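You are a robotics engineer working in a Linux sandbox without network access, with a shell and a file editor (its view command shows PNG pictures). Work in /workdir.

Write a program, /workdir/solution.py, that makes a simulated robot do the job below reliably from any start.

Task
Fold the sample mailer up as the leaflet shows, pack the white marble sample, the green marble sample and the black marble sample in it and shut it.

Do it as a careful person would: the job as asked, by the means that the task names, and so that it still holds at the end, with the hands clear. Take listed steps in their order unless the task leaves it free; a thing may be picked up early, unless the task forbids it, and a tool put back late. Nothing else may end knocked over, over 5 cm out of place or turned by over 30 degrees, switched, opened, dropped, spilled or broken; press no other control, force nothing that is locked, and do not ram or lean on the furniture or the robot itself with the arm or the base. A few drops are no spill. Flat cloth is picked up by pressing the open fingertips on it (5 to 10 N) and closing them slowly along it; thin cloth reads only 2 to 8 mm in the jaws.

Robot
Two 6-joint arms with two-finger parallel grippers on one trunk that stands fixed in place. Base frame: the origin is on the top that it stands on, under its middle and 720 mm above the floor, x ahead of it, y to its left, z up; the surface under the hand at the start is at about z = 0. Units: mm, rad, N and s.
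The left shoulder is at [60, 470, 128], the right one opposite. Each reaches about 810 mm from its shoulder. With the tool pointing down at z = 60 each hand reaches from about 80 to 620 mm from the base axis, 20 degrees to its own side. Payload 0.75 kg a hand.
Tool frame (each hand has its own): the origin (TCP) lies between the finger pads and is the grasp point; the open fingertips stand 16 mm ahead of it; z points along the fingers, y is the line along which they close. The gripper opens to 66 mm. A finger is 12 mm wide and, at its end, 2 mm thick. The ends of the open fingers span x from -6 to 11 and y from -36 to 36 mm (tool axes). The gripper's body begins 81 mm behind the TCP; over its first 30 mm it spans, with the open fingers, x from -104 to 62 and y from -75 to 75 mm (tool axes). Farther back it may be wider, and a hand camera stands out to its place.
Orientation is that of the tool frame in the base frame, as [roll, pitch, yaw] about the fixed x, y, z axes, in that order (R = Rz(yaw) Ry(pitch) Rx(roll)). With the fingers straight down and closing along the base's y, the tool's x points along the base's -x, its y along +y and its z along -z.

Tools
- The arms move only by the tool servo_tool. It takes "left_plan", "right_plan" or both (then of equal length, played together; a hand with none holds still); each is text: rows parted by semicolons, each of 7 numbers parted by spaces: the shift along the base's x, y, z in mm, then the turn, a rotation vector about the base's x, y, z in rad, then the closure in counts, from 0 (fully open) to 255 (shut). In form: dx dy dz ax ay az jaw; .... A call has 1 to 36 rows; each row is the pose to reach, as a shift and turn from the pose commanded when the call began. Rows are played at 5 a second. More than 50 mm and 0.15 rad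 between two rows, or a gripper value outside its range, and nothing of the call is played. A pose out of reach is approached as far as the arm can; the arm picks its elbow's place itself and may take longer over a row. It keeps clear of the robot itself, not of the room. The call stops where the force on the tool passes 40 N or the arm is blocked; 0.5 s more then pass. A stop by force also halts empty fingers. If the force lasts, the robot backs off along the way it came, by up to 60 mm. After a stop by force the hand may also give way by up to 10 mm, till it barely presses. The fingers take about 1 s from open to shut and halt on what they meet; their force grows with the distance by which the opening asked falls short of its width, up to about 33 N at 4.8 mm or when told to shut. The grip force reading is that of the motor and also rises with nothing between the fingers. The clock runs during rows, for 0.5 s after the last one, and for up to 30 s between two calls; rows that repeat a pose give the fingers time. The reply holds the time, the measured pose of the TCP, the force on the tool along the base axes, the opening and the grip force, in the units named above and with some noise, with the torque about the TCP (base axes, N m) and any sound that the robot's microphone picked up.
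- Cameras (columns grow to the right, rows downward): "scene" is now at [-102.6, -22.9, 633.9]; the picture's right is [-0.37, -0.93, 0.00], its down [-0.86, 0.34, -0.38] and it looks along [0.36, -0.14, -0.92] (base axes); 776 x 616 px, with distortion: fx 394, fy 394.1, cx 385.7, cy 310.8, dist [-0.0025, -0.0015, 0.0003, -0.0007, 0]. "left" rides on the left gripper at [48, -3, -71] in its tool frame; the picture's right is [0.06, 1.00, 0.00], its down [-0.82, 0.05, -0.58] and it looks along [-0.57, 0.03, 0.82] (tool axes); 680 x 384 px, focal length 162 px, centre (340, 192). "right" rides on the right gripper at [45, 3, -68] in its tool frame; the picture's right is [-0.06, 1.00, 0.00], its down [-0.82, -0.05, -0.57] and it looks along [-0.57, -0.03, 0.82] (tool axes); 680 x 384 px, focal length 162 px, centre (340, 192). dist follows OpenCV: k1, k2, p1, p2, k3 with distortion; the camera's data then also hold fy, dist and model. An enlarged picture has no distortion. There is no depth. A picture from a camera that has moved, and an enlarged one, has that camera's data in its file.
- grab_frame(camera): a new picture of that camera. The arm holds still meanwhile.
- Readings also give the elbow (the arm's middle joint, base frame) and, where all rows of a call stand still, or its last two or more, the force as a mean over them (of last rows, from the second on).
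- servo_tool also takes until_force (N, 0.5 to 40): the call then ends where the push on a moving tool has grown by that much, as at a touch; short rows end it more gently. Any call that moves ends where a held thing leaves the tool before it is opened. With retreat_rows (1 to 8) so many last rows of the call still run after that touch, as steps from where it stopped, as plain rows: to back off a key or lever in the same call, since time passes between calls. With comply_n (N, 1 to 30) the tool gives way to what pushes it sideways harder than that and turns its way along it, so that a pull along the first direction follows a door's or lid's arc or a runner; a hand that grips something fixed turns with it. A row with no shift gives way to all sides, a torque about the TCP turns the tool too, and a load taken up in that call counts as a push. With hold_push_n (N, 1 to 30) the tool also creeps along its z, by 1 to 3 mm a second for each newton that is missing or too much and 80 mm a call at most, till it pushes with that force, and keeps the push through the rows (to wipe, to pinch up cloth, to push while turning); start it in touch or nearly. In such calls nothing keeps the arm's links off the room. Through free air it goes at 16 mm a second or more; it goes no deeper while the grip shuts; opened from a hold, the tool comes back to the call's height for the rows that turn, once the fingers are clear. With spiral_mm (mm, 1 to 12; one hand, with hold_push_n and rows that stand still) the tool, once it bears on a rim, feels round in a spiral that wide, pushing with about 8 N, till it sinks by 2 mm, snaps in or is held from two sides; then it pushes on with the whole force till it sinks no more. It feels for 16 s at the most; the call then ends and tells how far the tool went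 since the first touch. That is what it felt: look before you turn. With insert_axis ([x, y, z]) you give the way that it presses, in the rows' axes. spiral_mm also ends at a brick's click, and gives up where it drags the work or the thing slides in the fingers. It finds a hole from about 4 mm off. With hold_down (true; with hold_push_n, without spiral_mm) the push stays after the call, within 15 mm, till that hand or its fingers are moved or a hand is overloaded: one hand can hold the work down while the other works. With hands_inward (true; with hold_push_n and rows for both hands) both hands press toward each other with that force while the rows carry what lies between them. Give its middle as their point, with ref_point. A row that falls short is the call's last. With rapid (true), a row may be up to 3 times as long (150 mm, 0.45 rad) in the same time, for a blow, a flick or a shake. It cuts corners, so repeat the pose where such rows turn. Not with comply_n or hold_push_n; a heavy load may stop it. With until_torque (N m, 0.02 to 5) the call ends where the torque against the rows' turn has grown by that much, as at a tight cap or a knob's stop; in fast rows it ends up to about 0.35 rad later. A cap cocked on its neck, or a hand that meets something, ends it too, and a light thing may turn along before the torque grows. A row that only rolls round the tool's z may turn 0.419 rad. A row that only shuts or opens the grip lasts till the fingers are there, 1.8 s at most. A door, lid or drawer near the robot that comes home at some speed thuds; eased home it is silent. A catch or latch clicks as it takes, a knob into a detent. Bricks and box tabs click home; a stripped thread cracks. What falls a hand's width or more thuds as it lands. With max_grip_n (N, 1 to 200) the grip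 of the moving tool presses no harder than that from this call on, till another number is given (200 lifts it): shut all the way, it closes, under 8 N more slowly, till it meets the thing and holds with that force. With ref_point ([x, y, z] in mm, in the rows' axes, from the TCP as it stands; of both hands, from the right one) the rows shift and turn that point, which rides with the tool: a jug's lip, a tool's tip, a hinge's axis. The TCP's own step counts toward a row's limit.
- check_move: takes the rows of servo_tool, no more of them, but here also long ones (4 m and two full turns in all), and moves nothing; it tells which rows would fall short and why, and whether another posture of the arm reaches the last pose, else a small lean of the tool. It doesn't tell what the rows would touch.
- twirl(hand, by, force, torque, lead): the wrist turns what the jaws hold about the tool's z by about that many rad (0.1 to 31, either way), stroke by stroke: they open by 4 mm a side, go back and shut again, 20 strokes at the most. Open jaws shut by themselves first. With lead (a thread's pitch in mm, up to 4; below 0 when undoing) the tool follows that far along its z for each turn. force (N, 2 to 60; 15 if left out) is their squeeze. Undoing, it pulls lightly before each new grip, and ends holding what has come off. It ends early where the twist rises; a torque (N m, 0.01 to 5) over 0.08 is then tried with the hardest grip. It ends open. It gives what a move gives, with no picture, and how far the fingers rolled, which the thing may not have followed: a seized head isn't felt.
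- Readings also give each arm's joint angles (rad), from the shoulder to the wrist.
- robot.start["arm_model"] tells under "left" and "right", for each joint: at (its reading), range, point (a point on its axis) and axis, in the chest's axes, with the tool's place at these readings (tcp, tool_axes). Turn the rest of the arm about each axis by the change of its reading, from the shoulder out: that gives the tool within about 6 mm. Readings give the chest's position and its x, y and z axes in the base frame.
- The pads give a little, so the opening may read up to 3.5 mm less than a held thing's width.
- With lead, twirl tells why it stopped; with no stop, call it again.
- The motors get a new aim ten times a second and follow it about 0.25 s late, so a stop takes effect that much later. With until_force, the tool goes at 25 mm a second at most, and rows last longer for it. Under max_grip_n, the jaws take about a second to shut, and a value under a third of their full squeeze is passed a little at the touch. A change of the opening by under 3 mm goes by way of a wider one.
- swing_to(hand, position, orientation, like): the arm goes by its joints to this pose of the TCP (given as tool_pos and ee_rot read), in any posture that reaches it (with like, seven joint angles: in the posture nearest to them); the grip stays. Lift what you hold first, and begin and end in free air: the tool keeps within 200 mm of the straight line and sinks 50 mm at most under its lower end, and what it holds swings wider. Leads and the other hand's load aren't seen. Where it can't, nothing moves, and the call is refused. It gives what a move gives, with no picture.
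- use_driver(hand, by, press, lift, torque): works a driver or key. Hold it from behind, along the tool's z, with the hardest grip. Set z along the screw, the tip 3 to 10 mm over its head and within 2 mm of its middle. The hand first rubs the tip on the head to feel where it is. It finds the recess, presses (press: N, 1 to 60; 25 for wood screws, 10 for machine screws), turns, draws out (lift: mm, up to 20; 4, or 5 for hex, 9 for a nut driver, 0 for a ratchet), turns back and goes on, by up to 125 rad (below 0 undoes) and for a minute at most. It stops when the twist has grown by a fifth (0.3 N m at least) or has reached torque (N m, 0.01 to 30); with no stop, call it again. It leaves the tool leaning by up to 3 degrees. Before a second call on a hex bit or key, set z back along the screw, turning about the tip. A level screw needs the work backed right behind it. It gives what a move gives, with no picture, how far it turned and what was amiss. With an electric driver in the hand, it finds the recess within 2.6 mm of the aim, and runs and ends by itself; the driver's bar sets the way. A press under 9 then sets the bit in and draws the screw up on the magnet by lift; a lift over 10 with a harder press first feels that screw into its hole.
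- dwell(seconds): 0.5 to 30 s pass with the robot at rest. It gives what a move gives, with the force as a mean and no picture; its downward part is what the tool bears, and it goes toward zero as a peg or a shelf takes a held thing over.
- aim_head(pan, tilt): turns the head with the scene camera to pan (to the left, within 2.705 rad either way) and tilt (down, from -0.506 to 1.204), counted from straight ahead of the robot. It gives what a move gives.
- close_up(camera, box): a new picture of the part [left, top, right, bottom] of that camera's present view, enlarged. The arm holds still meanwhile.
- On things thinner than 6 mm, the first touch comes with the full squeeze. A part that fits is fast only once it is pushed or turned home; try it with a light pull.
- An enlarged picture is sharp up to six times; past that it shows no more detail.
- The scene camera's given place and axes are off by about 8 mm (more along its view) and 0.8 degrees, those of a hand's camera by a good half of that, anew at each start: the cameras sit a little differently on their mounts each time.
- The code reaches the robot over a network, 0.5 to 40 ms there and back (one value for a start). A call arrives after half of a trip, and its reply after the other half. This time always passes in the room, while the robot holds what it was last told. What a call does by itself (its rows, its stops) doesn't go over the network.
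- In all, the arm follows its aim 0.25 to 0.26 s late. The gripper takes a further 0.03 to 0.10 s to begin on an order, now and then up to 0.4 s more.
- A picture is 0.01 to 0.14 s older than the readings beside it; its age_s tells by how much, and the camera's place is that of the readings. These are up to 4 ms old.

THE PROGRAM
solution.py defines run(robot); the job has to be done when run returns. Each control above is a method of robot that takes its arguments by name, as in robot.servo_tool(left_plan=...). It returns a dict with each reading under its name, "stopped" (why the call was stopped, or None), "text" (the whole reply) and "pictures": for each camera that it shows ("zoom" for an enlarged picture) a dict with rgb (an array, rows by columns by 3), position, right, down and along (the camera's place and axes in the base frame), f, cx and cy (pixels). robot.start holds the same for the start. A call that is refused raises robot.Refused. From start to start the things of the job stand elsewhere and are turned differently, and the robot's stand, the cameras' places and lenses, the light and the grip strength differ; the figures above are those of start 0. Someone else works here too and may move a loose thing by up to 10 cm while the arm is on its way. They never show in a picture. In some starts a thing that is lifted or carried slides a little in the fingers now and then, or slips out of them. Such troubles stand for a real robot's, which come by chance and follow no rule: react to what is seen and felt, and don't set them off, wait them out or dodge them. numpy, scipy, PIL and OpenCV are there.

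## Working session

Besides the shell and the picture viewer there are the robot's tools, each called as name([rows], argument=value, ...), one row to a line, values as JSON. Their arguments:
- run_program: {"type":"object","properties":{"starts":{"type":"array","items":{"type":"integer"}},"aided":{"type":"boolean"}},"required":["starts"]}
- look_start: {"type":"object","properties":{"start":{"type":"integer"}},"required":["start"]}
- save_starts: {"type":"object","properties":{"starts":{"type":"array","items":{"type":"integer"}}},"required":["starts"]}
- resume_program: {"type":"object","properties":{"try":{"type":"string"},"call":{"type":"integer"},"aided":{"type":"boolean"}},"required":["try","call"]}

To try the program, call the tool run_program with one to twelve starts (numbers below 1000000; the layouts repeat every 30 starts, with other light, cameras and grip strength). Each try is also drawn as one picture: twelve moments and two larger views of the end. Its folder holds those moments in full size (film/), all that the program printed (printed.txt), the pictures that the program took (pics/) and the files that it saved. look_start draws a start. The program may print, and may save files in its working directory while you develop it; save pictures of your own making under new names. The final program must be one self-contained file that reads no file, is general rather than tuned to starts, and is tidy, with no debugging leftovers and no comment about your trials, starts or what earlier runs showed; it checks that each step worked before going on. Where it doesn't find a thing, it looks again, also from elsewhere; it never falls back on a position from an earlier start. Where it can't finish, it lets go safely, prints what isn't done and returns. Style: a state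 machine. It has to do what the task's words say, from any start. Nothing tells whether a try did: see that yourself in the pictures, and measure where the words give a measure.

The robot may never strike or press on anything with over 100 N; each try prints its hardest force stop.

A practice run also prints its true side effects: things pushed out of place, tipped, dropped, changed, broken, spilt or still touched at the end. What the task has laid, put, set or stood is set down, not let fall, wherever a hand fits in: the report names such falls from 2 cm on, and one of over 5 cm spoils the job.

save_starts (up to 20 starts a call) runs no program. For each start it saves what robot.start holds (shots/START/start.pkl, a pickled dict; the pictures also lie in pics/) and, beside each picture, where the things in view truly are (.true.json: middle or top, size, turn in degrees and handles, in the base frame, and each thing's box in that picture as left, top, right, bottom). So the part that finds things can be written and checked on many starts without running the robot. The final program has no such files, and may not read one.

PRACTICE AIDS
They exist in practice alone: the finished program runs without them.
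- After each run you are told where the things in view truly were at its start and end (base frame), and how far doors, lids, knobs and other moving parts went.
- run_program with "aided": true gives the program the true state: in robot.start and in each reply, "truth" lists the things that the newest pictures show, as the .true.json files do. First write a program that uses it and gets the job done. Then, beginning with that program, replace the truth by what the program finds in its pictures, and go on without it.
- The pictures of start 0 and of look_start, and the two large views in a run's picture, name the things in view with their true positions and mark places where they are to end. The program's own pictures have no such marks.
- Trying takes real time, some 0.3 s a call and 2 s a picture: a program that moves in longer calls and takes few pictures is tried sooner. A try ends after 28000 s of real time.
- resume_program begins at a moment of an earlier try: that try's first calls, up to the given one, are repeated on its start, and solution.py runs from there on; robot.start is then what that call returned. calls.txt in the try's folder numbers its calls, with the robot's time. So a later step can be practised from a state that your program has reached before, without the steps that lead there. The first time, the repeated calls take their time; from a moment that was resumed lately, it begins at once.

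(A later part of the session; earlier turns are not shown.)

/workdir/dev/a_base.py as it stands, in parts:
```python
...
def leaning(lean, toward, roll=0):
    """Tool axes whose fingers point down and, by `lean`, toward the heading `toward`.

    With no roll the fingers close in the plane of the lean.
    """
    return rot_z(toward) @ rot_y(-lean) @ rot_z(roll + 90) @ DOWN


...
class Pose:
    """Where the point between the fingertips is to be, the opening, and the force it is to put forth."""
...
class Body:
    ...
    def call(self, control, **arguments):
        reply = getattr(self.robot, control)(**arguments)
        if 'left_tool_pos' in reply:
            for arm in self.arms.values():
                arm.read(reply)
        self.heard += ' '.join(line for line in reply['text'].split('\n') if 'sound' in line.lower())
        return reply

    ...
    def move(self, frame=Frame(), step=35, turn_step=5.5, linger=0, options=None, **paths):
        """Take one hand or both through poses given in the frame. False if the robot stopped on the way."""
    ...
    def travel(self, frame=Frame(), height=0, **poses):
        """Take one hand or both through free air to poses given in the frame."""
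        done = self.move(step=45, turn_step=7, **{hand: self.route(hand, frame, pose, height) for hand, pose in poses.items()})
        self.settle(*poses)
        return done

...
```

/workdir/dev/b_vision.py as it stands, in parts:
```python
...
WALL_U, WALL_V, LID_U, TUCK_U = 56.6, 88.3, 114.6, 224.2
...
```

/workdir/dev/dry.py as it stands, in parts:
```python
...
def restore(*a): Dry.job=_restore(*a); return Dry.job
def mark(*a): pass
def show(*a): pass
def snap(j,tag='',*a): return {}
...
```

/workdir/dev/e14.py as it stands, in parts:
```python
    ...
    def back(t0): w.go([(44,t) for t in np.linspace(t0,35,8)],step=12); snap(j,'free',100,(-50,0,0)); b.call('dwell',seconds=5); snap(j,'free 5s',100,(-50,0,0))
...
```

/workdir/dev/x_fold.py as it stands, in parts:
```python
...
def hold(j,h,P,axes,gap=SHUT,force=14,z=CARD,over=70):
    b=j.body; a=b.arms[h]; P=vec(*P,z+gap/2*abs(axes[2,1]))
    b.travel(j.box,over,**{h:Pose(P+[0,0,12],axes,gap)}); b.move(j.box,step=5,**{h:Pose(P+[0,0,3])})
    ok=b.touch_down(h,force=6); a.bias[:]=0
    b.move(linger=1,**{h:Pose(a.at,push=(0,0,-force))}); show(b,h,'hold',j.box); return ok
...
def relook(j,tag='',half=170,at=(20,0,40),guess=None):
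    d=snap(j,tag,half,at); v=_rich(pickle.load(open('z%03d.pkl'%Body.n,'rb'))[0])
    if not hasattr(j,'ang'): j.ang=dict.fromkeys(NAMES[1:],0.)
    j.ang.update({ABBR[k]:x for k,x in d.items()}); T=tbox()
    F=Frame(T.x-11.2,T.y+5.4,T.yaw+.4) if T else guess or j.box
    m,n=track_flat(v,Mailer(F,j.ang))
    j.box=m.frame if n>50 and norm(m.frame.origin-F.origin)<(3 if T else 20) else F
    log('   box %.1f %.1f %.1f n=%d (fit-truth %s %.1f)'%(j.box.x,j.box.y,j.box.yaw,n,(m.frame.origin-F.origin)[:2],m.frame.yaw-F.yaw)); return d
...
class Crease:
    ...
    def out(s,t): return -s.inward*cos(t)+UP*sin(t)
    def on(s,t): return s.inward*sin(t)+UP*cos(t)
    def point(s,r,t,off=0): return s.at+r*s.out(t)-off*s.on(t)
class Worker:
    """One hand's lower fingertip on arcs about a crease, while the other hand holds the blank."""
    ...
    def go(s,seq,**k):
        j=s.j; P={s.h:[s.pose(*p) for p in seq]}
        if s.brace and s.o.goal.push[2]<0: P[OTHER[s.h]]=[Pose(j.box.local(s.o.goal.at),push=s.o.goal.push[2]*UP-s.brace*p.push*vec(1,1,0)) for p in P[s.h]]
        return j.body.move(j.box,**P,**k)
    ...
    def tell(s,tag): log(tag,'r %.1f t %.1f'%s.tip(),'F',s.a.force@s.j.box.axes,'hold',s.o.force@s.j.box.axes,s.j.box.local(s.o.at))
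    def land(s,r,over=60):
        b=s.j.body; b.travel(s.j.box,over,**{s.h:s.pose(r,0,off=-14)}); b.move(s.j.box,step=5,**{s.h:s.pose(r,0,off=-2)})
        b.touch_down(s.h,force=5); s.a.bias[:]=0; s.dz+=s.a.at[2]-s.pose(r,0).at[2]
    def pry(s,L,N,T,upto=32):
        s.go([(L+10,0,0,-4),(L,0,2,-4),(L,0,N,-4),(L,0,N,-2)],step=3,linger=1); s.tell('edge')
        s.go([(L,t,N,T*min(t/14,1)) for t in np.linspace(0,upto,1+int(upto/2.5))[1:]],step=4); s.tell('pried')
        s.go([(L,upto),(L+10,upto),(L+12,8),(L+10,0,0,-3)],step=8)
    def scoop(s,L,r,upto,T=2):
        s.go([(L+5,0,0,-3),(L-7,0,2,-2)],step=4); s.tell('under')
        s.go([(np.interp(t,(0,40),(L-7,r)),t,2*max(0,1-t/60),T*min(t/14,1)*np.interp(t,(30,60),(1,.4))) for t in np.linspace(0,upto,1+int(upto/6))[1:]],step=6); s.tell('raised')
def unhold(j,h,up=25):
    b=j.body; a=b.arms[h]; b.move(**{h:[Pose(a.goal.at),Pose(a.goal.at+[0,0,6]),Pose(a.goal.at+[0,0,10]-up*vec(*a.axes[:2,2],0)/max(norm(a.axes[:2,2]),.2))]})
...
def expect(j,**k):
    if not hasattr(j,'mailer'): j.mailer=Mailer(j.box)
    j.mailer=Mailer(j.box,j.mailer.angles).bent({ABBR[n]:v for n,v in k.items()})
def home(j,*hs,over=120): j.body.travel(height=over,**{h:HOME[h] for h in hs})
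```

```bash
cd /workdir; cat dev/x_prep.py dev/x_fold.py dev/e14.py dev/e16.py; cat dev/mk.sh dev/L
```

```text
class Job: pass
HOME={'left':Pose((230,400,200),DOWN),'right':Pose((280,-420,230),DOWN)}
def side_axes(hand,lean,toward,roll):
    return leaning(lean,toward,roll) if hand=='left' else leaning(lean,-toward,180-roll)
def zoomed(j,F,pts,pad=12):
    px=j.scene.pixels(F.world(pts)); lo,hi=px.min(0)-pad,px.max(0)+pad; c=(lo+hi)/2; half=max((hi-lo)[0]/2,(hi-lo)[1]/2*776/616); hh=half*616/776
    c=np.clip(c,[half,hh],[775-half,615-hh])
    p=j.body.call('close_up',camera='scene',box=[int(c[0]-half),int(c[1]-hh),int(c[0]+half),int(c[1]+hh)])['pictures']['zoom']
    return View(p,j.scene.at,j.scene.axes)
GRIPS=[(u,s*v,0) for u,v in [(0,182),(0,117),(-30,55),(30,55),(85,60),(-85,60),(150,50),(195,50),(178,100),(250,40),(85,112),(-85,112)] for s in (1,-1)]
def reach_ok(a,P):
    d=P[...,:2]-a.points[0][:2]; r=np.linalg.norm(d,axis=-1); t=np.clip((-a.points[0][:2]*d).sum(-1)/r**2,0,1)
    return (r>230)&(r<570)&(np.linalg.norm(a.points[0][:2]+t[...,None]*d,axis=-1)>105)&(np.linalg.norm(P[...,:2],axis=-1)>135)
def drag(j,goal):
    b=j.body; B=j.box; d=vec(goal.x-B.x,goal.y-B.y,wrap(goal.yaw-B.yaw)); way=[B.moved(d*k) for k in np.linspace(0,1,5)]
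    P=np.array([F.world(GRIPS) for F in way]); ok={h:np.flatnonzero(reach_ok(b.arms[h],P).all(0)) for h in HANDS}
    pairs=[((P[:,l,1]-P[:,r,1]).min(),l,r) for l in ok['left'] for r in ok['right']]; pairs=[p for p in pairs if p[0]>190]
    if pairs and abs(d[2])>1: _,l,r=min(pairs,key=lambda p:abs(p[0]-260)); G={'left':l,'right':r}
    else: G={'right':min(ok['right'],key=lambda k:norm(vec(*GRIPS[k])-[40,0,0]))}
    log('grips',{h:GRIPS[k] for h,k in G.items()})
    b.travel(height=60,**{h:Pose(P[0,k]+[0,0,12],DOWN,SHUT) for h,k in G.items()})
    t=b.touch_down(*G); n=1+int(max(norm(P[-1,k]-P[0,k]) for k in G.values())/35)
    for i in range(1,n+1):
        if not b.bear(9,**{h:B.moved(d*i/n).world(GRIPS[k]) for h,k in G.items()}): break
        log(' '.join('%s%s'%(h[0],b.arms[h].force) for h in G))
    b.move(**{h:Pose(b.arms[h].goal.at) for h in G})
    for h in G: b.arms[h].bias[:]=0
    b.travel(height=60,**{h:HOME[h] for h in G})
def prep(robot):
    j=Job(); b=j.body=Body(robot)
    for h in HANDS: b.swing(h,HOME[h].at,DOWN)
    b.call('aim_head',pan=0,tilt=1.1); j.scene=View(b.picture('scene')); j.box=tbox()
    S=sorted([t for t in Body.truth if t['name']=='marble sample'],key=lambda t:t['centre'][0])
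    for t,spot in zip(S,[(30,270),(90,270),(150,275)]):
        R=rot_z(wrap(t['yaw']+45,180)-45)@DOWN; P=vec(*t['centre'][:2],0); R2=rot_z(-90)@DOWN
        b.travel(left=Pose(P+[0,0,50],R,OPEN)); b.move(step=12,left=[Pose(P+[0,0,3])])
        b.move(left=Pose(gap=0),linger=3)
        b.travel(height=60,left=Pose((*spot,30),R2)); b.move(step=12,left=Pose((*spot,2))); b.move(left=Pose(gap=50),linger=3); b.move(left=Pose((*spot,80)))
    b.travel(left=HOME['left'])
    goal=Frame(180,-20,40)
    drag(j,Frame(90,-110,j.box.yaw))
    for it in range(3):
        b.picture('scene'); B=j.box=tbox(); log('box',B.x,B.y,B.yaw)
        if norm(B.origin-goal.origin)<10 and abs(B.yaw-goal.yaw)<4: break
        drag(j,goal)
    v=zoomed(j,j.box,np.c_[OUTLINE,0*OUTLINE[:,0]],20); v,j.box,n=level_camera(v,j.box,(40,22,12,6,3,2,2))
    log('scene',n,v.at-j.scene.at,np.degrees(turn_of(v.axes@j.scene.axes.T)),j.box.x,j.box.y,j.box.yaw); j.scene=View(j.scene.picture,v.at,v.axes)
    for h in HANDS:
        a=b.arms[h]; Ss=[]; s=SIDE[h]
        for (x,y,z),lean,toward,roll in CAL:
            b.move(**{h:b.route(h,Frame(j.box.x,j.box.y),Pose((x,s*y,z),side_axes(h,lean,toward,roll),OPEN),0)},step=45,turn_step=7,linger=1)
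            p=b.picture(h); guess=hand_view(a,p); v,n=place_camera(guess,j.box)
            if n>70: Ss.append(sighting(a,View(p),v)); m=calibrate(a,Ss); a.goal=Pose(a.at,a.axes,OPEN)
        log(h,len(Ss),m,a.joint_error*1e3,a.shift,a.mount[:3],a.mount[3:]*1e3)
        b.travel(height=90,**{h:HOME[h]})
    mark(j,'cal'); return j
CAL=[((40,110,90),0,-90,-90),((30,20,70),5,-90,-10),((-20,30,70),40,-90,0),((110,60,70),35,-150,30),((60,30,90),30,-90,-90),
     ((10,20,70),35,-30,-130),((70,20,70),40,-90,-180),((110,10,90),10,0,-150),((50,130,60),40,-90,-30)]
UP=vec(0,0,1)
def hold(j,h,P,axes,gap=SHUT,force=14,z=CARD,over=70):
    b=j.body; a=b.arms[h]; P=vec(*P,z+gap/2*abs(axes[2,1]))
    b.travel(j.box,over,**{h:Pose(P+[0,0,12],axes,gap)}); b.move(j.box,step=5,**{h:Pose(P+[0,0,3])})
    ok=b.touch_down(h,force=6); a.bias[:]=0
    b.move(linger=1,**{h:Pose(a.at,push=(0,0,-force))}); show(b,h,'hold',j.box); return ok
def finger(at,axes,gap):
    """Pose centre that puts the lower finger's inner corner at the point."""
    y=axes[:,1]*np.sign(axes[2,1]); return np.asarray(at,float)+gap/2*y
ABBR={'fw':'front','bw':'back','l':'lid','tf':'tuck'}
for h in HANDS: ABBR.update({h[0]+k:h+' '+v for k,v in dict(fe='front ear',be='back ear',lw='wing',ow='outer',wt='top',iw='inner').items()})
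def relook(j,tag='',half=170,at=(20,0,40),guess=None):
    d=snap(j,tag,half,at); v=_rich(pickle.load(open('z%03d.pkl'%Body.n,'rb'))[0])
    if not hasattr(j,'ang'): j.ang=dict.fromkeys(NAMES[1:],0.)
    j.ang.update({ABBR[k]:x for k,x in d.items()}); T=tbox()
    F=Frame(T.x-11.2,T.y+5.4,T.yaw+.4) if T else guess or j.box
    m,n=track_flat(v,Mailer(F,j.ang))
    j.box=m.frame if n>50 and norm(m.frame.origin-F.origin)<(3 if T else 20) else F
    log('   box %.1f %.1f %.1f n=%d (fit-truth %s %.1f)'%(j.box.x,j.box.y,j.box.yaw,n,(m.frame.origin-F.origin)[:2],m.frame.yaw-F.yaw)); return d
def slide_to(j,goal):
    for it in range(3):
        if norm(j.box.origin-goal.origin)<8 and abs(j.box.yaw-goal.yaw)<3: break
        drag(j,goal); relook(j,'slid',220,(60,0,0),goal)
class Crease:
    def __init__(s,at,toward):
        s.at,s.toward,s.inward=vec(*at,CARD/2),toward,vec(cos(toward),sin(toward),0)
    def out(s,t): return -s.inward*cos(t)+UP*sin(t)
    def on(s,t): return s.inward*sin(t)+UP*cos(t)
    def point(s,r,t,off=0): return s.at+r*s.out(t)-off*s.on(t)
class Worker:
    """One hand's lower fingertip on arcs about a crease, while the other hand holds the blank."""
    def __init__(s,j,h,c,R,gap=OPEN,brace=.5):
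        s.j,s.h,s.c,s.R,s.gap,s.dz,s.brace=j,h,c,R,gap,0,brace; s.a=j.body.arms[h]; s.o=j.body.arms[OTHER[h]]
    def pose(s,r,t,n=0,x=0,off=0): return Pose(finger(s.c.point(r,t,off),s.R,s.gap)+s.dz*UP,s.R,s.gap,push=-n*s.c.out(t)+x*s.c.on(t))
    def go(s,seq,**k):
        j=s.j; P={s.h:[s.pose(*p) for p in seq]}
        if s.brace and s.o.goal.push[2]<0: P[OTHER[s.h]]=[Pose(j.box.local(s.o.goal.at),push=s.o.goal.push[2]*UP-s.brace*p.push*vec(1,1,0)) for p in P[s.h]]
        return j.body.move(j.box,**P,**k)
    def tip(s):
        p=s.j.box.local(s.a.at)-finger(np.zeros(3),s.R,s.gap)-s.dz*UP-s.c.at; x=-p@s.c.inward
        return np.hypot(x,p[2]),np.degrees(np.arctan2(p[2],x))
    def tell(s,tag): log(tag,'r %.1f t %.1f'%s.tip(),'F',s.a.force@s.j.box.axes,'hold',s.o.force@s.j.box.axes,s.j.box.local(s.o.at))
    def land(s,r,over=60):
        b=s.j.body; b.travel(s.j.box,over,**{s.h:s.pose(r,0,off=-14)}); b.move(s.j.box,step=5,**{s.h:s.pose(r,0,off=-2)})
        b.touch_down(s.h,force=5); s.a.bias[:]=0; s.dz+=s.a.at[2]-s.pose(r,0).at[2]
    def pry(s,L,N,T,upto=32):
        s.go([(L+10,0,0,-4),(L,0,2,-4),(L,0,N,-4),(L,0,N,-2)],step=3,linger=1); s.tell('edge')
        s.go([(L,t,N,T*min(t/14,1)) for t in np.linspace(0,upto,1+int(upto/2.5))[1:]],step=4); s.tell('pried')
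        s.go([(L,upto),(L+10,upto),(L+12,8),(L+10,0,0,-3)],step=8)
    def scoop(s,L,r,upto,T=2):
        s.go([(L+5,0,0,-3),(L-7,0,2,-2)],step=4); s.tell('under')
        s.go([(np.interp(t,(0,40),(L-7,r)),t,2*max(0,1-t/60),T*min(t/14,1)*np.interp(t,(30,60),(1,.4))) for t in np.linspace(0,upto,1+int(upto/6))[1:]],step=6); s.tell('raised')
def unhold(j,h,up=25):
    b=j.body; a=b.arms[h]; b.move(**{h:[Pose(a.goal.at),Pose(a.goal.at+[0,0,6]),Pose(a.goal.at+[0,0,10]-up*vec(*a.axes[:2,2],0)/max(norm(a.axes[:2,2]),.2))]})
def note(*a): log(*a)
def expect(j,**k):
    if not hasattr(j,'mailer'): j.mailer=Mailer(j.box)
    j.mailer=Mailer(j.box,j.mailer.angles).bent({ABBR[n]:v for n,v in k.items()})
def home(j,*hs,over=120): j.body.travel(height=over,**{h:HOME[h] for h in hs})
def run(robot):
    j=restore(robot,'030','A'); b=j.body; expect(j)
    for k in HANDS: b.swing(k,HOME[k].at,DOWN)
    hold(j,'left',(15,-50),leaning(35,205,0),force=12); c=Crease((-WALL_U,-55),0)
    w=Worker(j,'right',c,leaning(56,0,0)); w.land(68); w.pry(58.2,10,3); snap(j,'',100,(-50,0,0)); w.scoop(58.2,44,75); expect(j,fw=75); d=snap(j,'',100,(-50,0,0)); assert d.get('fw',90)>55
    w.go([(44,45),(75,35)],step=12); expect(j,fw=35); w.gap=0; w.R=leaning(40,0,0); w.brace=0; w.go([(80,20),(46,20)],step=12); snap(j,'',100,(-50,0,0))
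    def back(t0): w.go([(44,t) for t in np.linspace(t0,35,8)],step=12); snap(j,'free',100,(-50,0,0)); b.call('dwell',seconds=5); snap(j,'free 5s',100,(-50,0,0))
    for top,F,wait in ((120,1,0),(145,1,0),(145,1,5),(155,2,0),(158,4,0),(158,4,5),(158,4,15)):
        w.go([(44,t,0,F*(t==top)) for t in np.linspace(40,top,12)],step=12); w.tell(top)
        if wait: b.call('dwell',seconds=wait)
        snap(j,'held %d'%wait,100,(-50,0,0)); back(top)
    w.go([(80,35)]); unhold(j,'left'); home(j,'left','right'); relook(j,'front',200,(60,0,40)); mark(j,'front')
def run(robot):
    j=restore(robot,'033','front'); b=j.body; expect(j,fw=86); h='left'
    hold(j,'right',(160,-10),leaning(30,60,180),force=12,over=90)
    tuck=Crease((TUCK_U,0),180); back=Crease((WALL_U,0),180)
    w=Worker(j,h,tuck,leaning(56,180)); w.land(61); w.pry(51.1,11,3); snap(j,'',100,(230,0,0)); w.scoop(51.1,28,36); d=snap(j,'',100,(230,0,0)); assert d.get('tf',40)>20
    w.gap=0; w.go([(28,34)],step=8,linger=2); w.tell('grip'); snap(j,'',100,(230,0,0)); t=34
    unhold(j,'right'); hold(j,'right',(-22,-30),leaning(30,80,180),force=12,over=90)
    def P(x):
        f=max(t,min(x,100)); return Pose(back.point(TUCK_U-WALL_U,x)+28*tuck.out(max(f,x)),leaning(90-f,180),0,push=1.5*back.out(x)+back.on(x))
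    def to(x0,x): b.move(j.box,step=12,left=[P(y) for y in np.linspace(x0,x,6)[1:]]); expect(j,bw=x,tf=max(t-x,0)); show(b,h,x,j.box); snap(j,'hold %s'%b.arms['right'].force,150,(100,0,60))
    to(0,15); to(15,35); to(35,65)
    unhold(j,'right'); hold(j,'right',(-15,-180),leaning(20,90,90),OPEN,force=12,over=90)
    to(65,95); to(95,120); b.call('dwell',seconds=4); to(120,62)
    b.move(left=Pose(gap=40),linger=2); b.move(left=Pose(b.arms[h].goal.at-45*b.arms[h].goal.axes[:,2])); snap(j,'free',150,(100,0,60)); mark(j,'b120'); expect(j,bw=55,tf=25)
    w=Worker(j,h,back,leaning(45,180),0,0)
    w.go([(270,48),(250,25),(150,35)],step=20); snap(j,'',150,(100,0,60))
    w.go([(np.interp(x,(35,100),(150,46)),x) for x in np.linspace(35,100,8)],step=12); w.tell('up'); snap(j,'',150,(100,0,60)); expect(j,bw=100)
    w.R=leaning(30,180)
    w.go([(46,110),(46,120),(46,130),(46,140,0,3),(46,147,0,8)],step=6,linger=1); w.tell('over'); b.call('dwell',seconds=5); snap(j,'held',150,(40,0,60))
    w.go([(46,x) for x in (140,125,110,95,80,65)]+[(110,35)],step=10); snap(j,'free',150,(40,0,60))
    unhold(j,'right'); b.travel(j.box,100,left=Pose((180,200,100))); home(j,'left','right'); relook(j,'back',200,(20,0,60)); mark(j,'back')
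#!/bin/bash
cd /workdir/dev; cat "$@" > ../solution.py
#!/bin/bash
d=$(ls -d /workdir/runs/* | tail -1); echo $d; tail -n ${1:-60} $d/log.txt | sed 's/\[(\([0-9.-]*\), \([0-9.-]*\), 2.0, \([0-9.-]*\), 0)\]/@\1,\2,\3/; s/  */ /g; s/\.0,/,/g' | cut -c1-${2:-200}; tail -n 1 $d/printed.txt | cut -c1-200
```

```bash
cd /workdir; dev/mk.sh a_base.py b_vision.py c_model.py dbg.py x_prep.py x_fold.py e16.py; cat dev/dry.py | head -80
```

```text
"""usage: dry.py  -- runs solution.py's run() on a kinematic stand-in and reports limits and clearances."""
import os,sys
os.makedirs('/tmp/dry',exist_ok=True); os.chdir('/tmp/dry')
exec(open('/workdir/solution.py').read())
from scipy.spatial import cKDTree
def cuboid(x,y,z,d=7):
    g=np.stack(np.meshgrid(*[np.linspace(a,b,2+int(abs(b-a)/d)) for a,b in(x,y,z)],indexing='ij'),-1)
    m=np.ones(g.shape[:3],bool); m[1:-1,1:-1,1:-1]=False; return g[m]
BODY=np.vstack([cuboid((-30,30),(-75,75),(-127,-97)),cuboid((30,62),(-20,20),(-125,-87)),cuboid((-104,-30),(-25,25),(-140,-97)),cuboid((-32,32),(-32,32),(-250,-127),12)])
def fingers(gap):
    P=[(x*(6+5*min(s,65)/65),k*(gap/2+y*(2+.5*min(s,65))),-s) for s in np.arange(0,97,4.) for x in(-1,0,1) for y in(0,.33,.66,1) for k in(-1,1)]
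    return np.array(P)
def cloud(a): return [a.at+P@a.axes.T for P in (fingers(a.goal.gap),BODY)]
def links(a):
    q=a.joints; axes,off=np.eye(3),np.zeros(3); pts=[]
    for p,s,x in zip(a.points,a.shafts,q-a.zero):
        pts.append(axes@p+off); st=turn(s*x); off=axes@(p-st@p)+off; axes=axes@st
    return np.linspace(pts[2],pts[4],12)
GRID=np.stack(np.meshgrid(np.arange(-118,278,3.),np.arange(-215,216,3.)),-1).reshape(-1,2); LAB=panel_at(GRID); GRID=np.c_[GRID,np.full(len(GRID),1.5)][LAB>=0]; LAB=LAB[LAB>=0]
class Dry: job=None; quiet=False
def report(b,h,st):
    a=b.arms[h]; F,B=cloud(a); o=b.arms[OTHER[h]]; O=np.vstack(cloud(o)); A=np.vstack([F,B])
    d={'hand':cKDTree(O).query(A)[0].min(),'pole':min(np.linalg.norm(A[:,:2],axis=1).min(),np.linalg.norm(links(a)[:,:2],axis=1).min()-30)-25,'table':B[:,2].min(),
       'arm':cKDTree(links(o)).query(np.vstack([A,links(a)]))[0].min()-35}
    j=Dry.job
    if j is not None and hasattr(j,'mailer'):
        ax,of=j.mailer.placing(); P=np.einsum('nij,nj->ni',ax[LAB],GRID)+of[LAB]; up=P[:,2]>5
        if up.any():
            for nm,C in(('body',B),('fing',F)):
                x=cKDTree(C).query(P[up])[0]
                for k in set(LAB[up][x<12]): d[nm+':'+NAMES[k]]=x[LAB[up]==k].min()-1.5
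    for k,v in d.items(): st[k]=min(st.get(k,1e9),v)
    st.setdefault('q',[]).append(a.joints.copy())
def play(s,rows,options):
    S={h:{} for h in rows}
    for k in range(len(next(iter(rows.values())))):
        for h in rows:
            a=s.arms[h]; p=rows[h][k]; q=a.joints
            for f in(.34,.67,1): q=a.joints_for(a.goal.toward(p,f),q)
            a.joints=q; a.read_at,a.read_axes,_=a.forward(q); a.correct(); a.goal=p; a.gap=p.gap; a.force=-p.push; a.unsure=False
            if norm(a.at-p.at)>1: S[h]['MISS']=norm(a.at-p.at)
        for h in rows: report(s,h,S[h])
    for h,st in S.items():
        Q=np.array(st.pop('q')); a=s.arms[h]; m=np.minimum(Q-a.range[:,0],a.range[:,1]-Q).min(0)
        bad=['j%d lim %.2f'%(i+1,m[i]) for i in range(6) if m[i]<.2]+(['j5 %.2f'%np.abs(Q[:,4]).min()] if np.abs(Q[:,4]).min()<.25 else [])
        bad+=['%s %.0f'%kv for kv in st.items() if kv[1]<(12 if ':' in kv[0] or kv[0]=='table' else 25) or kv[0]=='MISS']
        if bad or not Dry.quiet: print('  ',h[0],(Dry.job.box.local(a.at) if Dry.job else a.at).round(),'q456',Q[-1,3:].round(1),' '.join(bad))
    return True
def swing(s,h,at,axes,like=None):
    a=s.arms[h]; q=vec(np.arctan2(at[1]-a.points[0][1],at[0]-60),0,1.5,0,1.5,0) if like is None else like
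    p=Pose(at,axes,a.goal.gap); a.joints=a.joints_for(p,q); a.read_at,a.read_axes,_=a.forward(a.joints); a.correct(); a.goal=p
Body.play=play; Body.swing=swing; Body.settle=lambda s,*h,**k:None; Body.call=lambda s,*a,**k:{}; Body.touch_down=lambda s,*a,**k:True
_restore=restore
def restore(*a): Dry.job=_restore(*a); return Dry.job
def mark(*a): pass
def show(*a): pass
def snap(j,tag='',*a): return {}
def relook(j,tag='',*a,**k): return {}
def log(*a): pass
def note(*a): print(*a)
Dry.quiet='-v' not in sys.argv
run(None)
```

resume_program(try="033_start29", call=289, aided=true)

```text
start 29: the program ran to its end; ended at 583 s after 75 calls; force stops 1, the hardest at 40 N; side effects: mailer left front ear is still touched; picture: runs/034_start29/film.png
truly, at the start (base frame, mm): sample mailer middle [56.0, -273.0, 2.0], turned -98.0 degrees; marble sample middle [264.0, -22.0, 8.0], turned -92.0 degrees; sample mailer inside top [60.0, -274.0, 3.0], turned -98.0 degrees; marble sample middle [400.0, -10.0, 8.0], turned -176.0 degrees; marble sample middle [221.0, 112.0, 8.0], turned -149.0 degrees; tumbler barrel middle [415.0, 425.0, 50.0], turned -90.0 degrees; thumb nut middle [395.0, 315.0, 8.0], turned 90.0 degrees; barrel lid middle [295.0, 315.0, 13.0], turned -90.0 degrees; tumbler frame middle [365.0, 663.0, 48.0], turned -90.0 degrees; leaflet middle [628.0, 640.0, 133.0], turned -90.0 degrees; sample mailer tuck flap middle [303.0, -308.0, 2.0], turned to -0.0 degrees (shut 90.0, open 0.0); leaflet middle [510.0, -277.0, 133.0], turned -85.0 degrees; sample mailer right lid wing middle [211.0, -394.0, 2.0], turned to 0.0 degrees (shut 90.0, open 0.0); sample mailer lid middle [223.0, -297.0, 2.0], turned to -0.0 degrees (shut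 90.0, open 0.0); sample mailer right back ear middle [124.0, -394.0, 2.0], turned to 0.0 degrees (shut 90.0, open 0.0); sample mailer back wall middle [140.0, -285.0, 2.0], turned to -0.0 degrees (shut 90.0, open 0.0)
truly, at the end (base frame, mm): sample mailer middle [177.0, -20.0, 3.0], turned -48.0 degrees; marble sample middle [93.0, 268.0, 8.0], turned -91.0 degrees; sample mailer inside top [180.0, -17.0, 4.0], turned -48.0 degrees; marble sample middle [152.0, 277.0, 8.0], turned 90.0 degrees; marble sample middle [33.0, 275.0, 8.0], turned 90.0 degrees; barrel lid middle [295.0, 315.0, 13.0], turned -90.0 degrees; tumbler barrel middle [415.0, 425.0, 50.0], turned -90.0 degrees; thumb nut middle [395.0, 315.0, 8.0], turned 90.0 degrees; bearing block middle [240.0, 585.0, 14.0], turned -93.0 degrees; sample mailer left lid wing middle [203.0, 138.0, 87.0], turned to 0.2 degrees (shut 90.0, open 0.0); sample mailer tuck flap middle [292.0, 87.0, 161.0], turned to -3.5 degrees (shut 90.0, open 0.0); bearing block middle [240.0, 645.0, 14.0], turned -80.0 degrees; leaflet middle [540.0, -282.0, 133.0], turned -92.0 degrees; sample mailer left back ear middle [162.0, 115.0, 17.0], turned to 0.2 degrees (shut 90.0, open 0.0); sample mailer lid middle [269.0, 65.0, 88.0], turned to 31.7 degrees (shut 90.0, open 0.0); sample mailer right front ear middle [202.0, -144.0, 32.0], turned to -16.0 degrees (shut 90.0, open 0.0)
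truly, parts that move: sample mailer tuck flap turns from 90 (shut) to 0 (open) degrees: -0 at the start, -27 to 32.1 on the way, -3.5 at the end; sample mailer right lid wing turns from 90 (shut) to 0 (open) degrees: 0 at the start, 0 to 0.4 on the way, 0.3 at the end; sample mailer lid turns from 90 (shut) to 0 (open) degrees: -0 at the start, -0.1 to 60.4 on the way, 31.7 at the end; sample mailer right back ear turns from 90 (shut) to 0 (open) degrees: 0 at the start, 0 to 0.7 on the way, 0.6 at the end; sample mailer back wall turns from 90 (shut) to 0 (open) degrees: -0 at the start, -0 to 74 on the way, 35.8 at the end; sample mailer left lid wing turns from 90 (shut) to 0 (open) degrees: 0.2 at the start, 0.2 to 0.2 on the way, 0.2 at the end; sample mailer left back ear turns from 90 (shut) to 0 (open) degrees: 0.2 at the start, 0.2 to 0.2 on the way, 0.2 at the end; sample mailer left inner wall turns from 90 (shut) to 0 (open) degrees: 0.1 at the start, 0 to 0.1 on the way, 0 at the end
```

```bash
cd /workdir; dev/L 70 220
```

```text
/workdir/runs/034_start29
#295 hold r aim [159.4 -8.9 3.1] err [-0.5 -0.5 0.1] F [ 8.2 3.2 11.8] gap 0.0
#302 edge r 49.9 t 0.7 F [13.8 -1.7 0.1] hold [-12.8 -3.3 19.2] [158.4 -9.5 3. ]
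#303 pried r 46.4 t 29.4 F [12.1 -1.6 -1.1] hold [-5.3 1.7 11.6] [156.6 -9.5 3.7]
#305 @216,11,40.0 rbe=1 tf=6
#306 under r 44.5 t 0.6 F [ 5.3 -2.3 2.4] hold [-7.6 -2.3 19.8] [157.7 -9.4 3. ]
#307 raised r 34.4 t 27.5 F [ 7. -3.9 -4.3] hold [-8.5 -3.3 21.8] [157.8 -9.3 3.1]
#308 @216,11,40.0 rbe=1 tf=28
#309 grip r 32.6 t 36.9 F [-2.1 6.8 7.3] hold [-8. -1.9 20.9] [157.9 -9.2 3. ]
#310 @216,11,40.0 rbe=1 tf=32
#316 hold r aim [-22.4 -29.6 2.8] err [-0. -0. -0.2] F [ 1.1 0.6 21.2] gap 0.0
#317 15 l aim [241.7 -0. 60.5] err [3.3 1.6 1. ] F [ 3.9 -4.4 -2.5] gap 2.0
#318 hold [ 0.9 1.2 21.7] @216,11,40.0 bw=8 fw=86 l=6 rbe=1 rfe=-16 tf=20
#319 35 l aim [216.8 -0. 113.7] err [ 6.5 1.3 -0.3] F [ 4.9 -5.7 -1.5] gap 2.1
#320 hold [ 0.4 1.3 22.1] @216,11,40.0 bw=24 fw=86 l=10 lfe=-16 rbe=1 rfe=-16 tf=3
#321 65 l aim [139.3 -0. 178.8] err [7.1 0.4 4.8] F [ 3.7 -1.7 0. ] gap 2.1
#322 hold [ 1.4 1.5 21.6] @216,11,40.0 bw=54 fw=86 l=10 lfe=-16 rbe=1 rfe=-16 tf=2
#336 hold r aim [ -14.5 -179.4 2.6] err [ 0.1 -0.2 -0.3] F [-1. 0.5 18.7] gap 65.4
#337 95 l aim [ 39.6 0. 196.4] err [2. 0.8 6.9] F [3.4 3.3 3.5] gap 2.1
#338 hold [-0.2 -0.3 20. ] @186,-12,39.0 bw=71 fw=85 l=11 rbe=1 rfe=-16 riw=1 row=-1 tf=14
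#339 120 l aim [-41.2 0. 170.9] err [-1.8 -0.5 6.8] F [3. 2.7 3.2] gap 2.1
#340 hold [-0.7 -1.6 19.4] @186,-12,39.0 bw=69 fw=85 l=60 rbe=1 rfe=-16 tf=-27
#342 62 l aim [148.4 -0. 174.2] err [-10.8 -0.8 2.4] F [-3.2 -2.7 -3. ] gap 2.2
#343 hold [ 0. -1.1 20.5] [(187, -13, 16, 39, 0)] bw=35 fw=85 l=22 rbe=1 rfe=-16 riw=8 row=-15 rwt=6 tf=4
#346 free [(186, -12, 3, 39, 1)] bw=33 fw=85 l=25 rbe=1 rfe=-16 riw=1 row=-3 rwt=1
#346 MARK b120
#348 [(186, -12, 3, 39, 1)] bw=33 l=25 rbe=1 rfe=-16 riw=1 row=-3 rwt=1
#349 up r 46.1 t 96.3 F [2.2 0.3 2. ] hold [-1. -1.4 19.6] [ -14.5 -179.3 2.3]
#350 [(185, -12, 2, 39, 1)] bw=50 l=36 rbe=1 rfe=-16 riw=1 row=-2 rwt=1 tf=-4
#351 over r 45.3 t 159.1 F [ 3.2 -0.3 2.5] hold [-1.4 -1.8 22.4] [ -15.4 -181.6 2.5]
#353 held @176,-22,43.0 bw=74 fw=86 l=35 rbe=1 rfe=-16 riw=1
#355 free [(176, -22, 3, 43, 1)] bw=36 l=32 rbe=1 rfe=-16 riw=1 row=-3 rwt=1 tf=-4
#364 back [(177, -20, 3, 42, 1)] l=32 rfe=-16 tf=-4
#364 box 166.6 -14.6 42.6 n=110 (fit-truth [ 0.8 -0. ] 0.2)
#364 MARK back
```

```bash
cd /workdir; cat > dev/e16.py <<'EOF'
def run(robot):
    j=restore(robot,'033','front'); b=j.body; expect(j,fw=86); h='left'
    hold(j,'right',(160,-10),leaning(30,60,180),force=12,over=90)
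    tuck=Crease((TUCK_U,0),180); back=Crease((WALL_U,0),180)
    w=Worker(j,h,tuck,leaning(56,180)); w.land(61); w.pry(51.1,11,3); w.scoop(51.1,28,30); d=snap(j,'',100,(230,0,0)); assert d.get('tf',40)>15
    w.gap=0; w.go([(28,28)],step=8,linger=2); w.tell('grip'); t=34
    unhold(j,'right'); hold(j,'right',(-12,-138),leaning(38,90,180),force=12,over=90)
    def P(x):
        f=max(t,min(x,100)); return Pose(back.point(TUCK_U-WALL_U,x)+28*tuck.out(max(f,x)),leaning(90-f,180),0,push=1.5*back.out(x)+back.on(x))
    def to(x0,x): b.move(j.box,step=12,left=[P(y) for y in np.linspace(x0,x,6)[1:]]); expect(j,bw=x,tf=max(t-x,0)); show(b,h,x,j.box); snap(j,'hold %s'%b.arms['right'].force,150,(100,0,60))
    to(0,25); to(25,65)
    to(65,95); to(95,128); b.call('dwell',seconds=5); to(128,65)
    b.move(left=Pose(gap=40),linger=2); b.move(left=Pose(b.arms[h].goal.at-45*b.arms[h].goal.axes[:,2])); snap(j,'free',150,(100,0,60)); mark(j,'b120'); expect(j,bw=55,tf=25)
    w=Worker(j,h,back,leaning(45,180),0,0)
    w.go([(270,48),(250,25),(150,35)],step=20); snap(j,'',150,(100,0,60))
    w.go([(np.interp(x,(35,100),(150,46)),x) for x in np.linspace(35,100,8)],step=12); w.tell('up'); snap(j,'',150,(100,0,60)); expect(j,bw=100)
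    w.R=leaning(30,180)
    w.go([(46,110),(46,120),(46,130),(46,140,0,3),(46,147,0,8)],step=6,linger=1); w.tell('over'); b.call('dwell',seconds=5); snap(j,'held',150,(40,0,60))
    w.go([(46,x) for x in (140,125,110,95,80,65)]+[(110,35)],step=10); snap(j,'free',150,(40,0,60))
    unhold(j,'right'); b.travel(j.box,100,left=Pose((180,200,100))); home(j,'left','right'); relook(j,'back',200,(20,0,60)); mark(j,'back')
EOF
dev/mk.sh a_base.py b_vision.py c_model.py dbg.py x_prep.py x_fold.py e16.py; python3 dev/dry.py
```

```text
   l [249.   0.  17.] q456 [ 0.8  1.6 -0.7] table 9
   l [139.  -0. 179.] q456 [ 0.4  1.6 -0.2] fing:tuck -0
   l [ 40.  -0. 196.] q456 [-0.1  1.7  0.3] fing:tuck -1
   l [-64.  -0. 156.] q456 [-0.2  1.7  0.5] fing:tuck -1
   l [139.  -0. 179.] q456 [ 0.4  1.6 -0.2] fing:tuck 8
   l [49. -0. 47.] q456 [ 0.8  1.2 -0.5] fing:lid -1 fing:tuck -1 body:tuck -1 body:lid -1 body:right wing -1 fing:back 9
   l [18.  0. 27.] q456 [ 0.6  1.  -0.2] fing:back -1 fing:lid -1 body:lid -1 body:tuck -1 body:right wing 8
   l [147.  -0.  65.] q456 [ 0.5  1.3 -0.4] body:lid -1 body:tuck -1 body:right wing 10 fing:back -1 fing:lid -1
```

resume_program(try="033_start29", call=289, aided=true)

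```text
start 29: the program ran to its end; ended at 567 s after 56 calls; force stops 0; side effects: none; picture: runs/035_start29/film.png
truly, at the start (base frame, mm): sample mailer middle [56.0, -273.0, 2.0], turned -98.0 degrees; marble sample middle [264.0, -22.0, 8.0], turned -92.0 degrees; sample mailer inside top [60.0, -274.0, 3.0], turned -98.0 degrees; marble sample middle [400.0, -10.0, 8.0], turned -176.0 degrees; marble sample middle [221.0, 112.0, 8.0], turned -149.0 degrees; tumbler barrel middle [415.0, 425.0, 50.0], turned -90.0 degrees; thumb nut middle [395.0, 315.0, 8.0], turned 90.0 degrees; barrel lid middle [295.0, 315.0, 13.0], turned -90.0 degrees; tumbler frame middle [365.0, 663.0, 48.0], turned -90.0 degrees; leaflet middle [628.0, 640.0, 133.0], turned -90.0 degrees; sample mailer tuck flap middle [303.0, -308.0, 2.0], turned to -0.0 degrees (shut 90.0, open 0.0); leaflet middle [510.0, -277.0, 133.0], turned -85.0 degrees; sample mailer right lid wing middle [211.0, -394.0, 2.0], turned to 0.0 degrees (shut 90.0, open 0.0); sample mailer lid middle [223.0, -297.0, 2.0], turned to -0.0 degrees (shut 90.0, open 0.0); sample mailer right back ear middle [124.0, -394.0, 2.0], turned to 0.0 degrees (shut 90.0, open 0.0); sample mailer back wall middle [140.0, -285.0, 2.0], turned to -0.0 degrees (shut 90.0, open 0.0)
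truly, at the end (base frame, mm): sample mailer middle [215.0, 14.0, 2.0], turned -51.0 degrees; marble sample middle [93.0, 268.0, 8.0], turned -91.0 degrees; sample mailer inside top [218.0, 17.0, 3.0], turned -51.0 degrees; marble sample middle [152.0, 277.0, 8.0], turned 90.0 degrees; marble sample middle [33.0, 275.0, 8.0], turned 90.0 degrees; barrel lid middle [295.0, 315.0, 13.0], turned -90.0 degrees; tumbler barrel middle [415.0, 425.0, 50.0], turned -90.0 degrees; thumb nut middle [395.0, 315.0, 8.0], turned 90.0 degrees; bearing block middle [240.0, 585.0, 14.0], turned -93.0 degrees; sample mailer left lid wing middle [207.0, 134.0, 115.0], turned to 0.2 degrees (shut 90.0, open 0.0); sample mailer left back ear middle [196.0, 139.0, 29.0], turned to -7.6 degrees (shut 90.0, open 0.0); bearing block middle [240.0, 645.0, 14.0], turned -80.0 degrees; sample mailer tuck flap middle [290.0, 75.0, 180.0], turned to -57.7 degrees (shut 90.0, open 0.0); leaflet middle [540.0, -282.0, 133.0], turned -92.0 degrees; sample mailer left inner wall middle [101.0, 156.0, 2.0], turned to 0.0 degrees (shut 90.0, open 0.0); sample mailer lid middle [268.0, 57.0, 114.0], turned to 0.5 degrees (shut 90.0, open 0.0)
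truly, parts that move: sample mailer tuck flap turns from 90 (shut) to 0 (open) degrees: -0 at the start, -120.5 to 31.4 on the way, -57.7 at the end; sample mailer right lid wing turns from 90 (shut) to 0 (open) degrees: 0 at the start, 0 to 0.3 on the way, 0.3 at the end; sample mailer lid turns from 90 (shut) to 0 (open) degrees: -0 at the start, -1.8 to 9.9 on the way, 0.5 at the end; sample mailer right back ear turns from 90 (shut) to 0 (open) degrees: 0 at the start, -22.2 to 0.6 on the way, -7.6 at the end; sample mailer back wall turns from 90 (shut) to 0 (open) degrees: -0 at the start, -0 to 146 on the way, 83.9 at the end; sample mailer left lid wing turns from 90 (shut) to 0 (open) degrees: 0.2 at the start, 0.2 to 0.2 on the way, 0.2 at the end; sample mailer left back ear turns from 90 (shut) to 0 (open) degrees: 0.2 at the start, -22.2 to 0.2 on the way, -7.6 at the end; sample mailer left inner wall turns from 90 (shut) to 0 (open) degrees: 0 at the start, 0 to 0 on the way, 0 at the end
```

```bash
cd /workdir; dev/L 70 220
```

```text
/workdir/runs/035_start29
#295 hold r aim [158.7 -8.5 3.2] err [-1.5 -1. 0.4] F [ 8.2 3.5 10.4] gap 0.0
#302 edge r 49.4 t 0.6 F [12.7 -0.1 -1.3] hold [-8.4 -2.1 19.4] [157.3 -9.5 3.3]
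#303 pried r 49.8 t 30.3 F [13.2 -4.8 -0.4] hold [-11.9 -2.2 21.4] [158.9 -9.4 3. ]
#305 under r 44.5 t 0.6 F [ 1.9 -2.8 -1. ] hold [-6.5 -2.8 19.2] [158.2 -9.4 3.2]
#306 raised r 36.5 t 25.1 F [ 5.7 -5. -4.2] hold [-1. -1.7 23.2] [158.2 -9.4 3.1]
#307 @216,15,39.0 rbe=1 tf=27
#308 grip r 33.8 t 33.2 F [-1.6 6.7 5.6] hold [-2.7 -1.4 20.5] [158.2 -9.4 3.1]
#316 hold r aim [ -11.6 -138. 2.5] err [ 0.1 -0. -0.1] F [-3.2 0.4 19.2] gap 0.0
#317 25 l aim [231.7 -0. 88. ] err [ 6.4 1. -0.3] F [ 3.6 -4.1 -3. ] gap 2.1
#318 hold [-2.2 -2. 19.5] @216,14,39.0 fw=86 l=10 rbe=1 rfe=-16 rwt=1 tf=10
#319 65 l aim [139.3 -0. 178.8] err [7.4 0.7 5.7] F [ 2.7 1.7 -0.3] gap 2.2
#320 hold [-1.3 -2.4 19.8] [(215, 14, 3, 39, 1)] bw=55 fw=86 l=10 rbe=1 rfe=-16 row=1 rwt=1 tf=2
#321 95 l aim [ 39.6 0. 196.4] err [-1.3 0.7 10.2] F [2.5 6.2 3. ] gap 2.2
#322 hold [-0.1 -1.6 20. ] [(215, 14, 3, 39, 1)] bw=87 fw=86 l=9 rbe=1 rfe=-16 row=1 rwt=1
#323 128 l aim [-63.8 0. 155.6] err [-4.9 2.1 5.5] F [2.2 3.7 1.2] gap 2.2
#324 hold [-0.9 -2.4 19.2] [(215, 14, 2, 39, 1)] bw=130 fw=86 l=4 rfe=-16 rwt=1 tf=-33
#326 65 l aim [139.3 -0. 178.8] err [4. 1.4 8.2] F [2.1 2.6 5.7] gap 1.7
#327 hold [-1.4 -3.6 20.1] [(215, 14, 2, 39, 1)] bw=61 fw=86 l=3 rfe=-16 rwt=1
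#330 free @215,14,39.0 bw=63 fw=86 l=1 rfe=-16 rwt=1 tf=-9
#330 MARK b120
#332 @215,14,39.0 bw=63 fw=86 l=1 rfe=-16 rwt=1 tf=-9
#333 up r 49.2 t 96.4 F [1. 0.1 3.4] hold [-2.7 -0.6 20.6] [ -11.5 -137.7 2.4]
#334 @215,14,39.0 bw=100 l=-2 rfe=-16 rwt=1 tf=-120
#335 over r 44.9 t 139.9 F [ 6.3 -0.3 15. ] hold [-1.9 -1.7 19.2] [ -11.5 -137.8 2.4]
#337 held @215,14,39.0 bw=146 fw=86 lbe=-22 rbe=-22 rfe=-16 rwt=1
#339 free @215,14,39.0 bw=84 lbe=-8 rbe=-8 rfe=-16 rwt=1 tf=-58
#345 back @215,14,39.0 lbe=-8 tf=-58
#345 box 203.5 20.0 39.3 n=112 (fit-truth [-0.3 0.6] -0.1)
#345 MARK back
```

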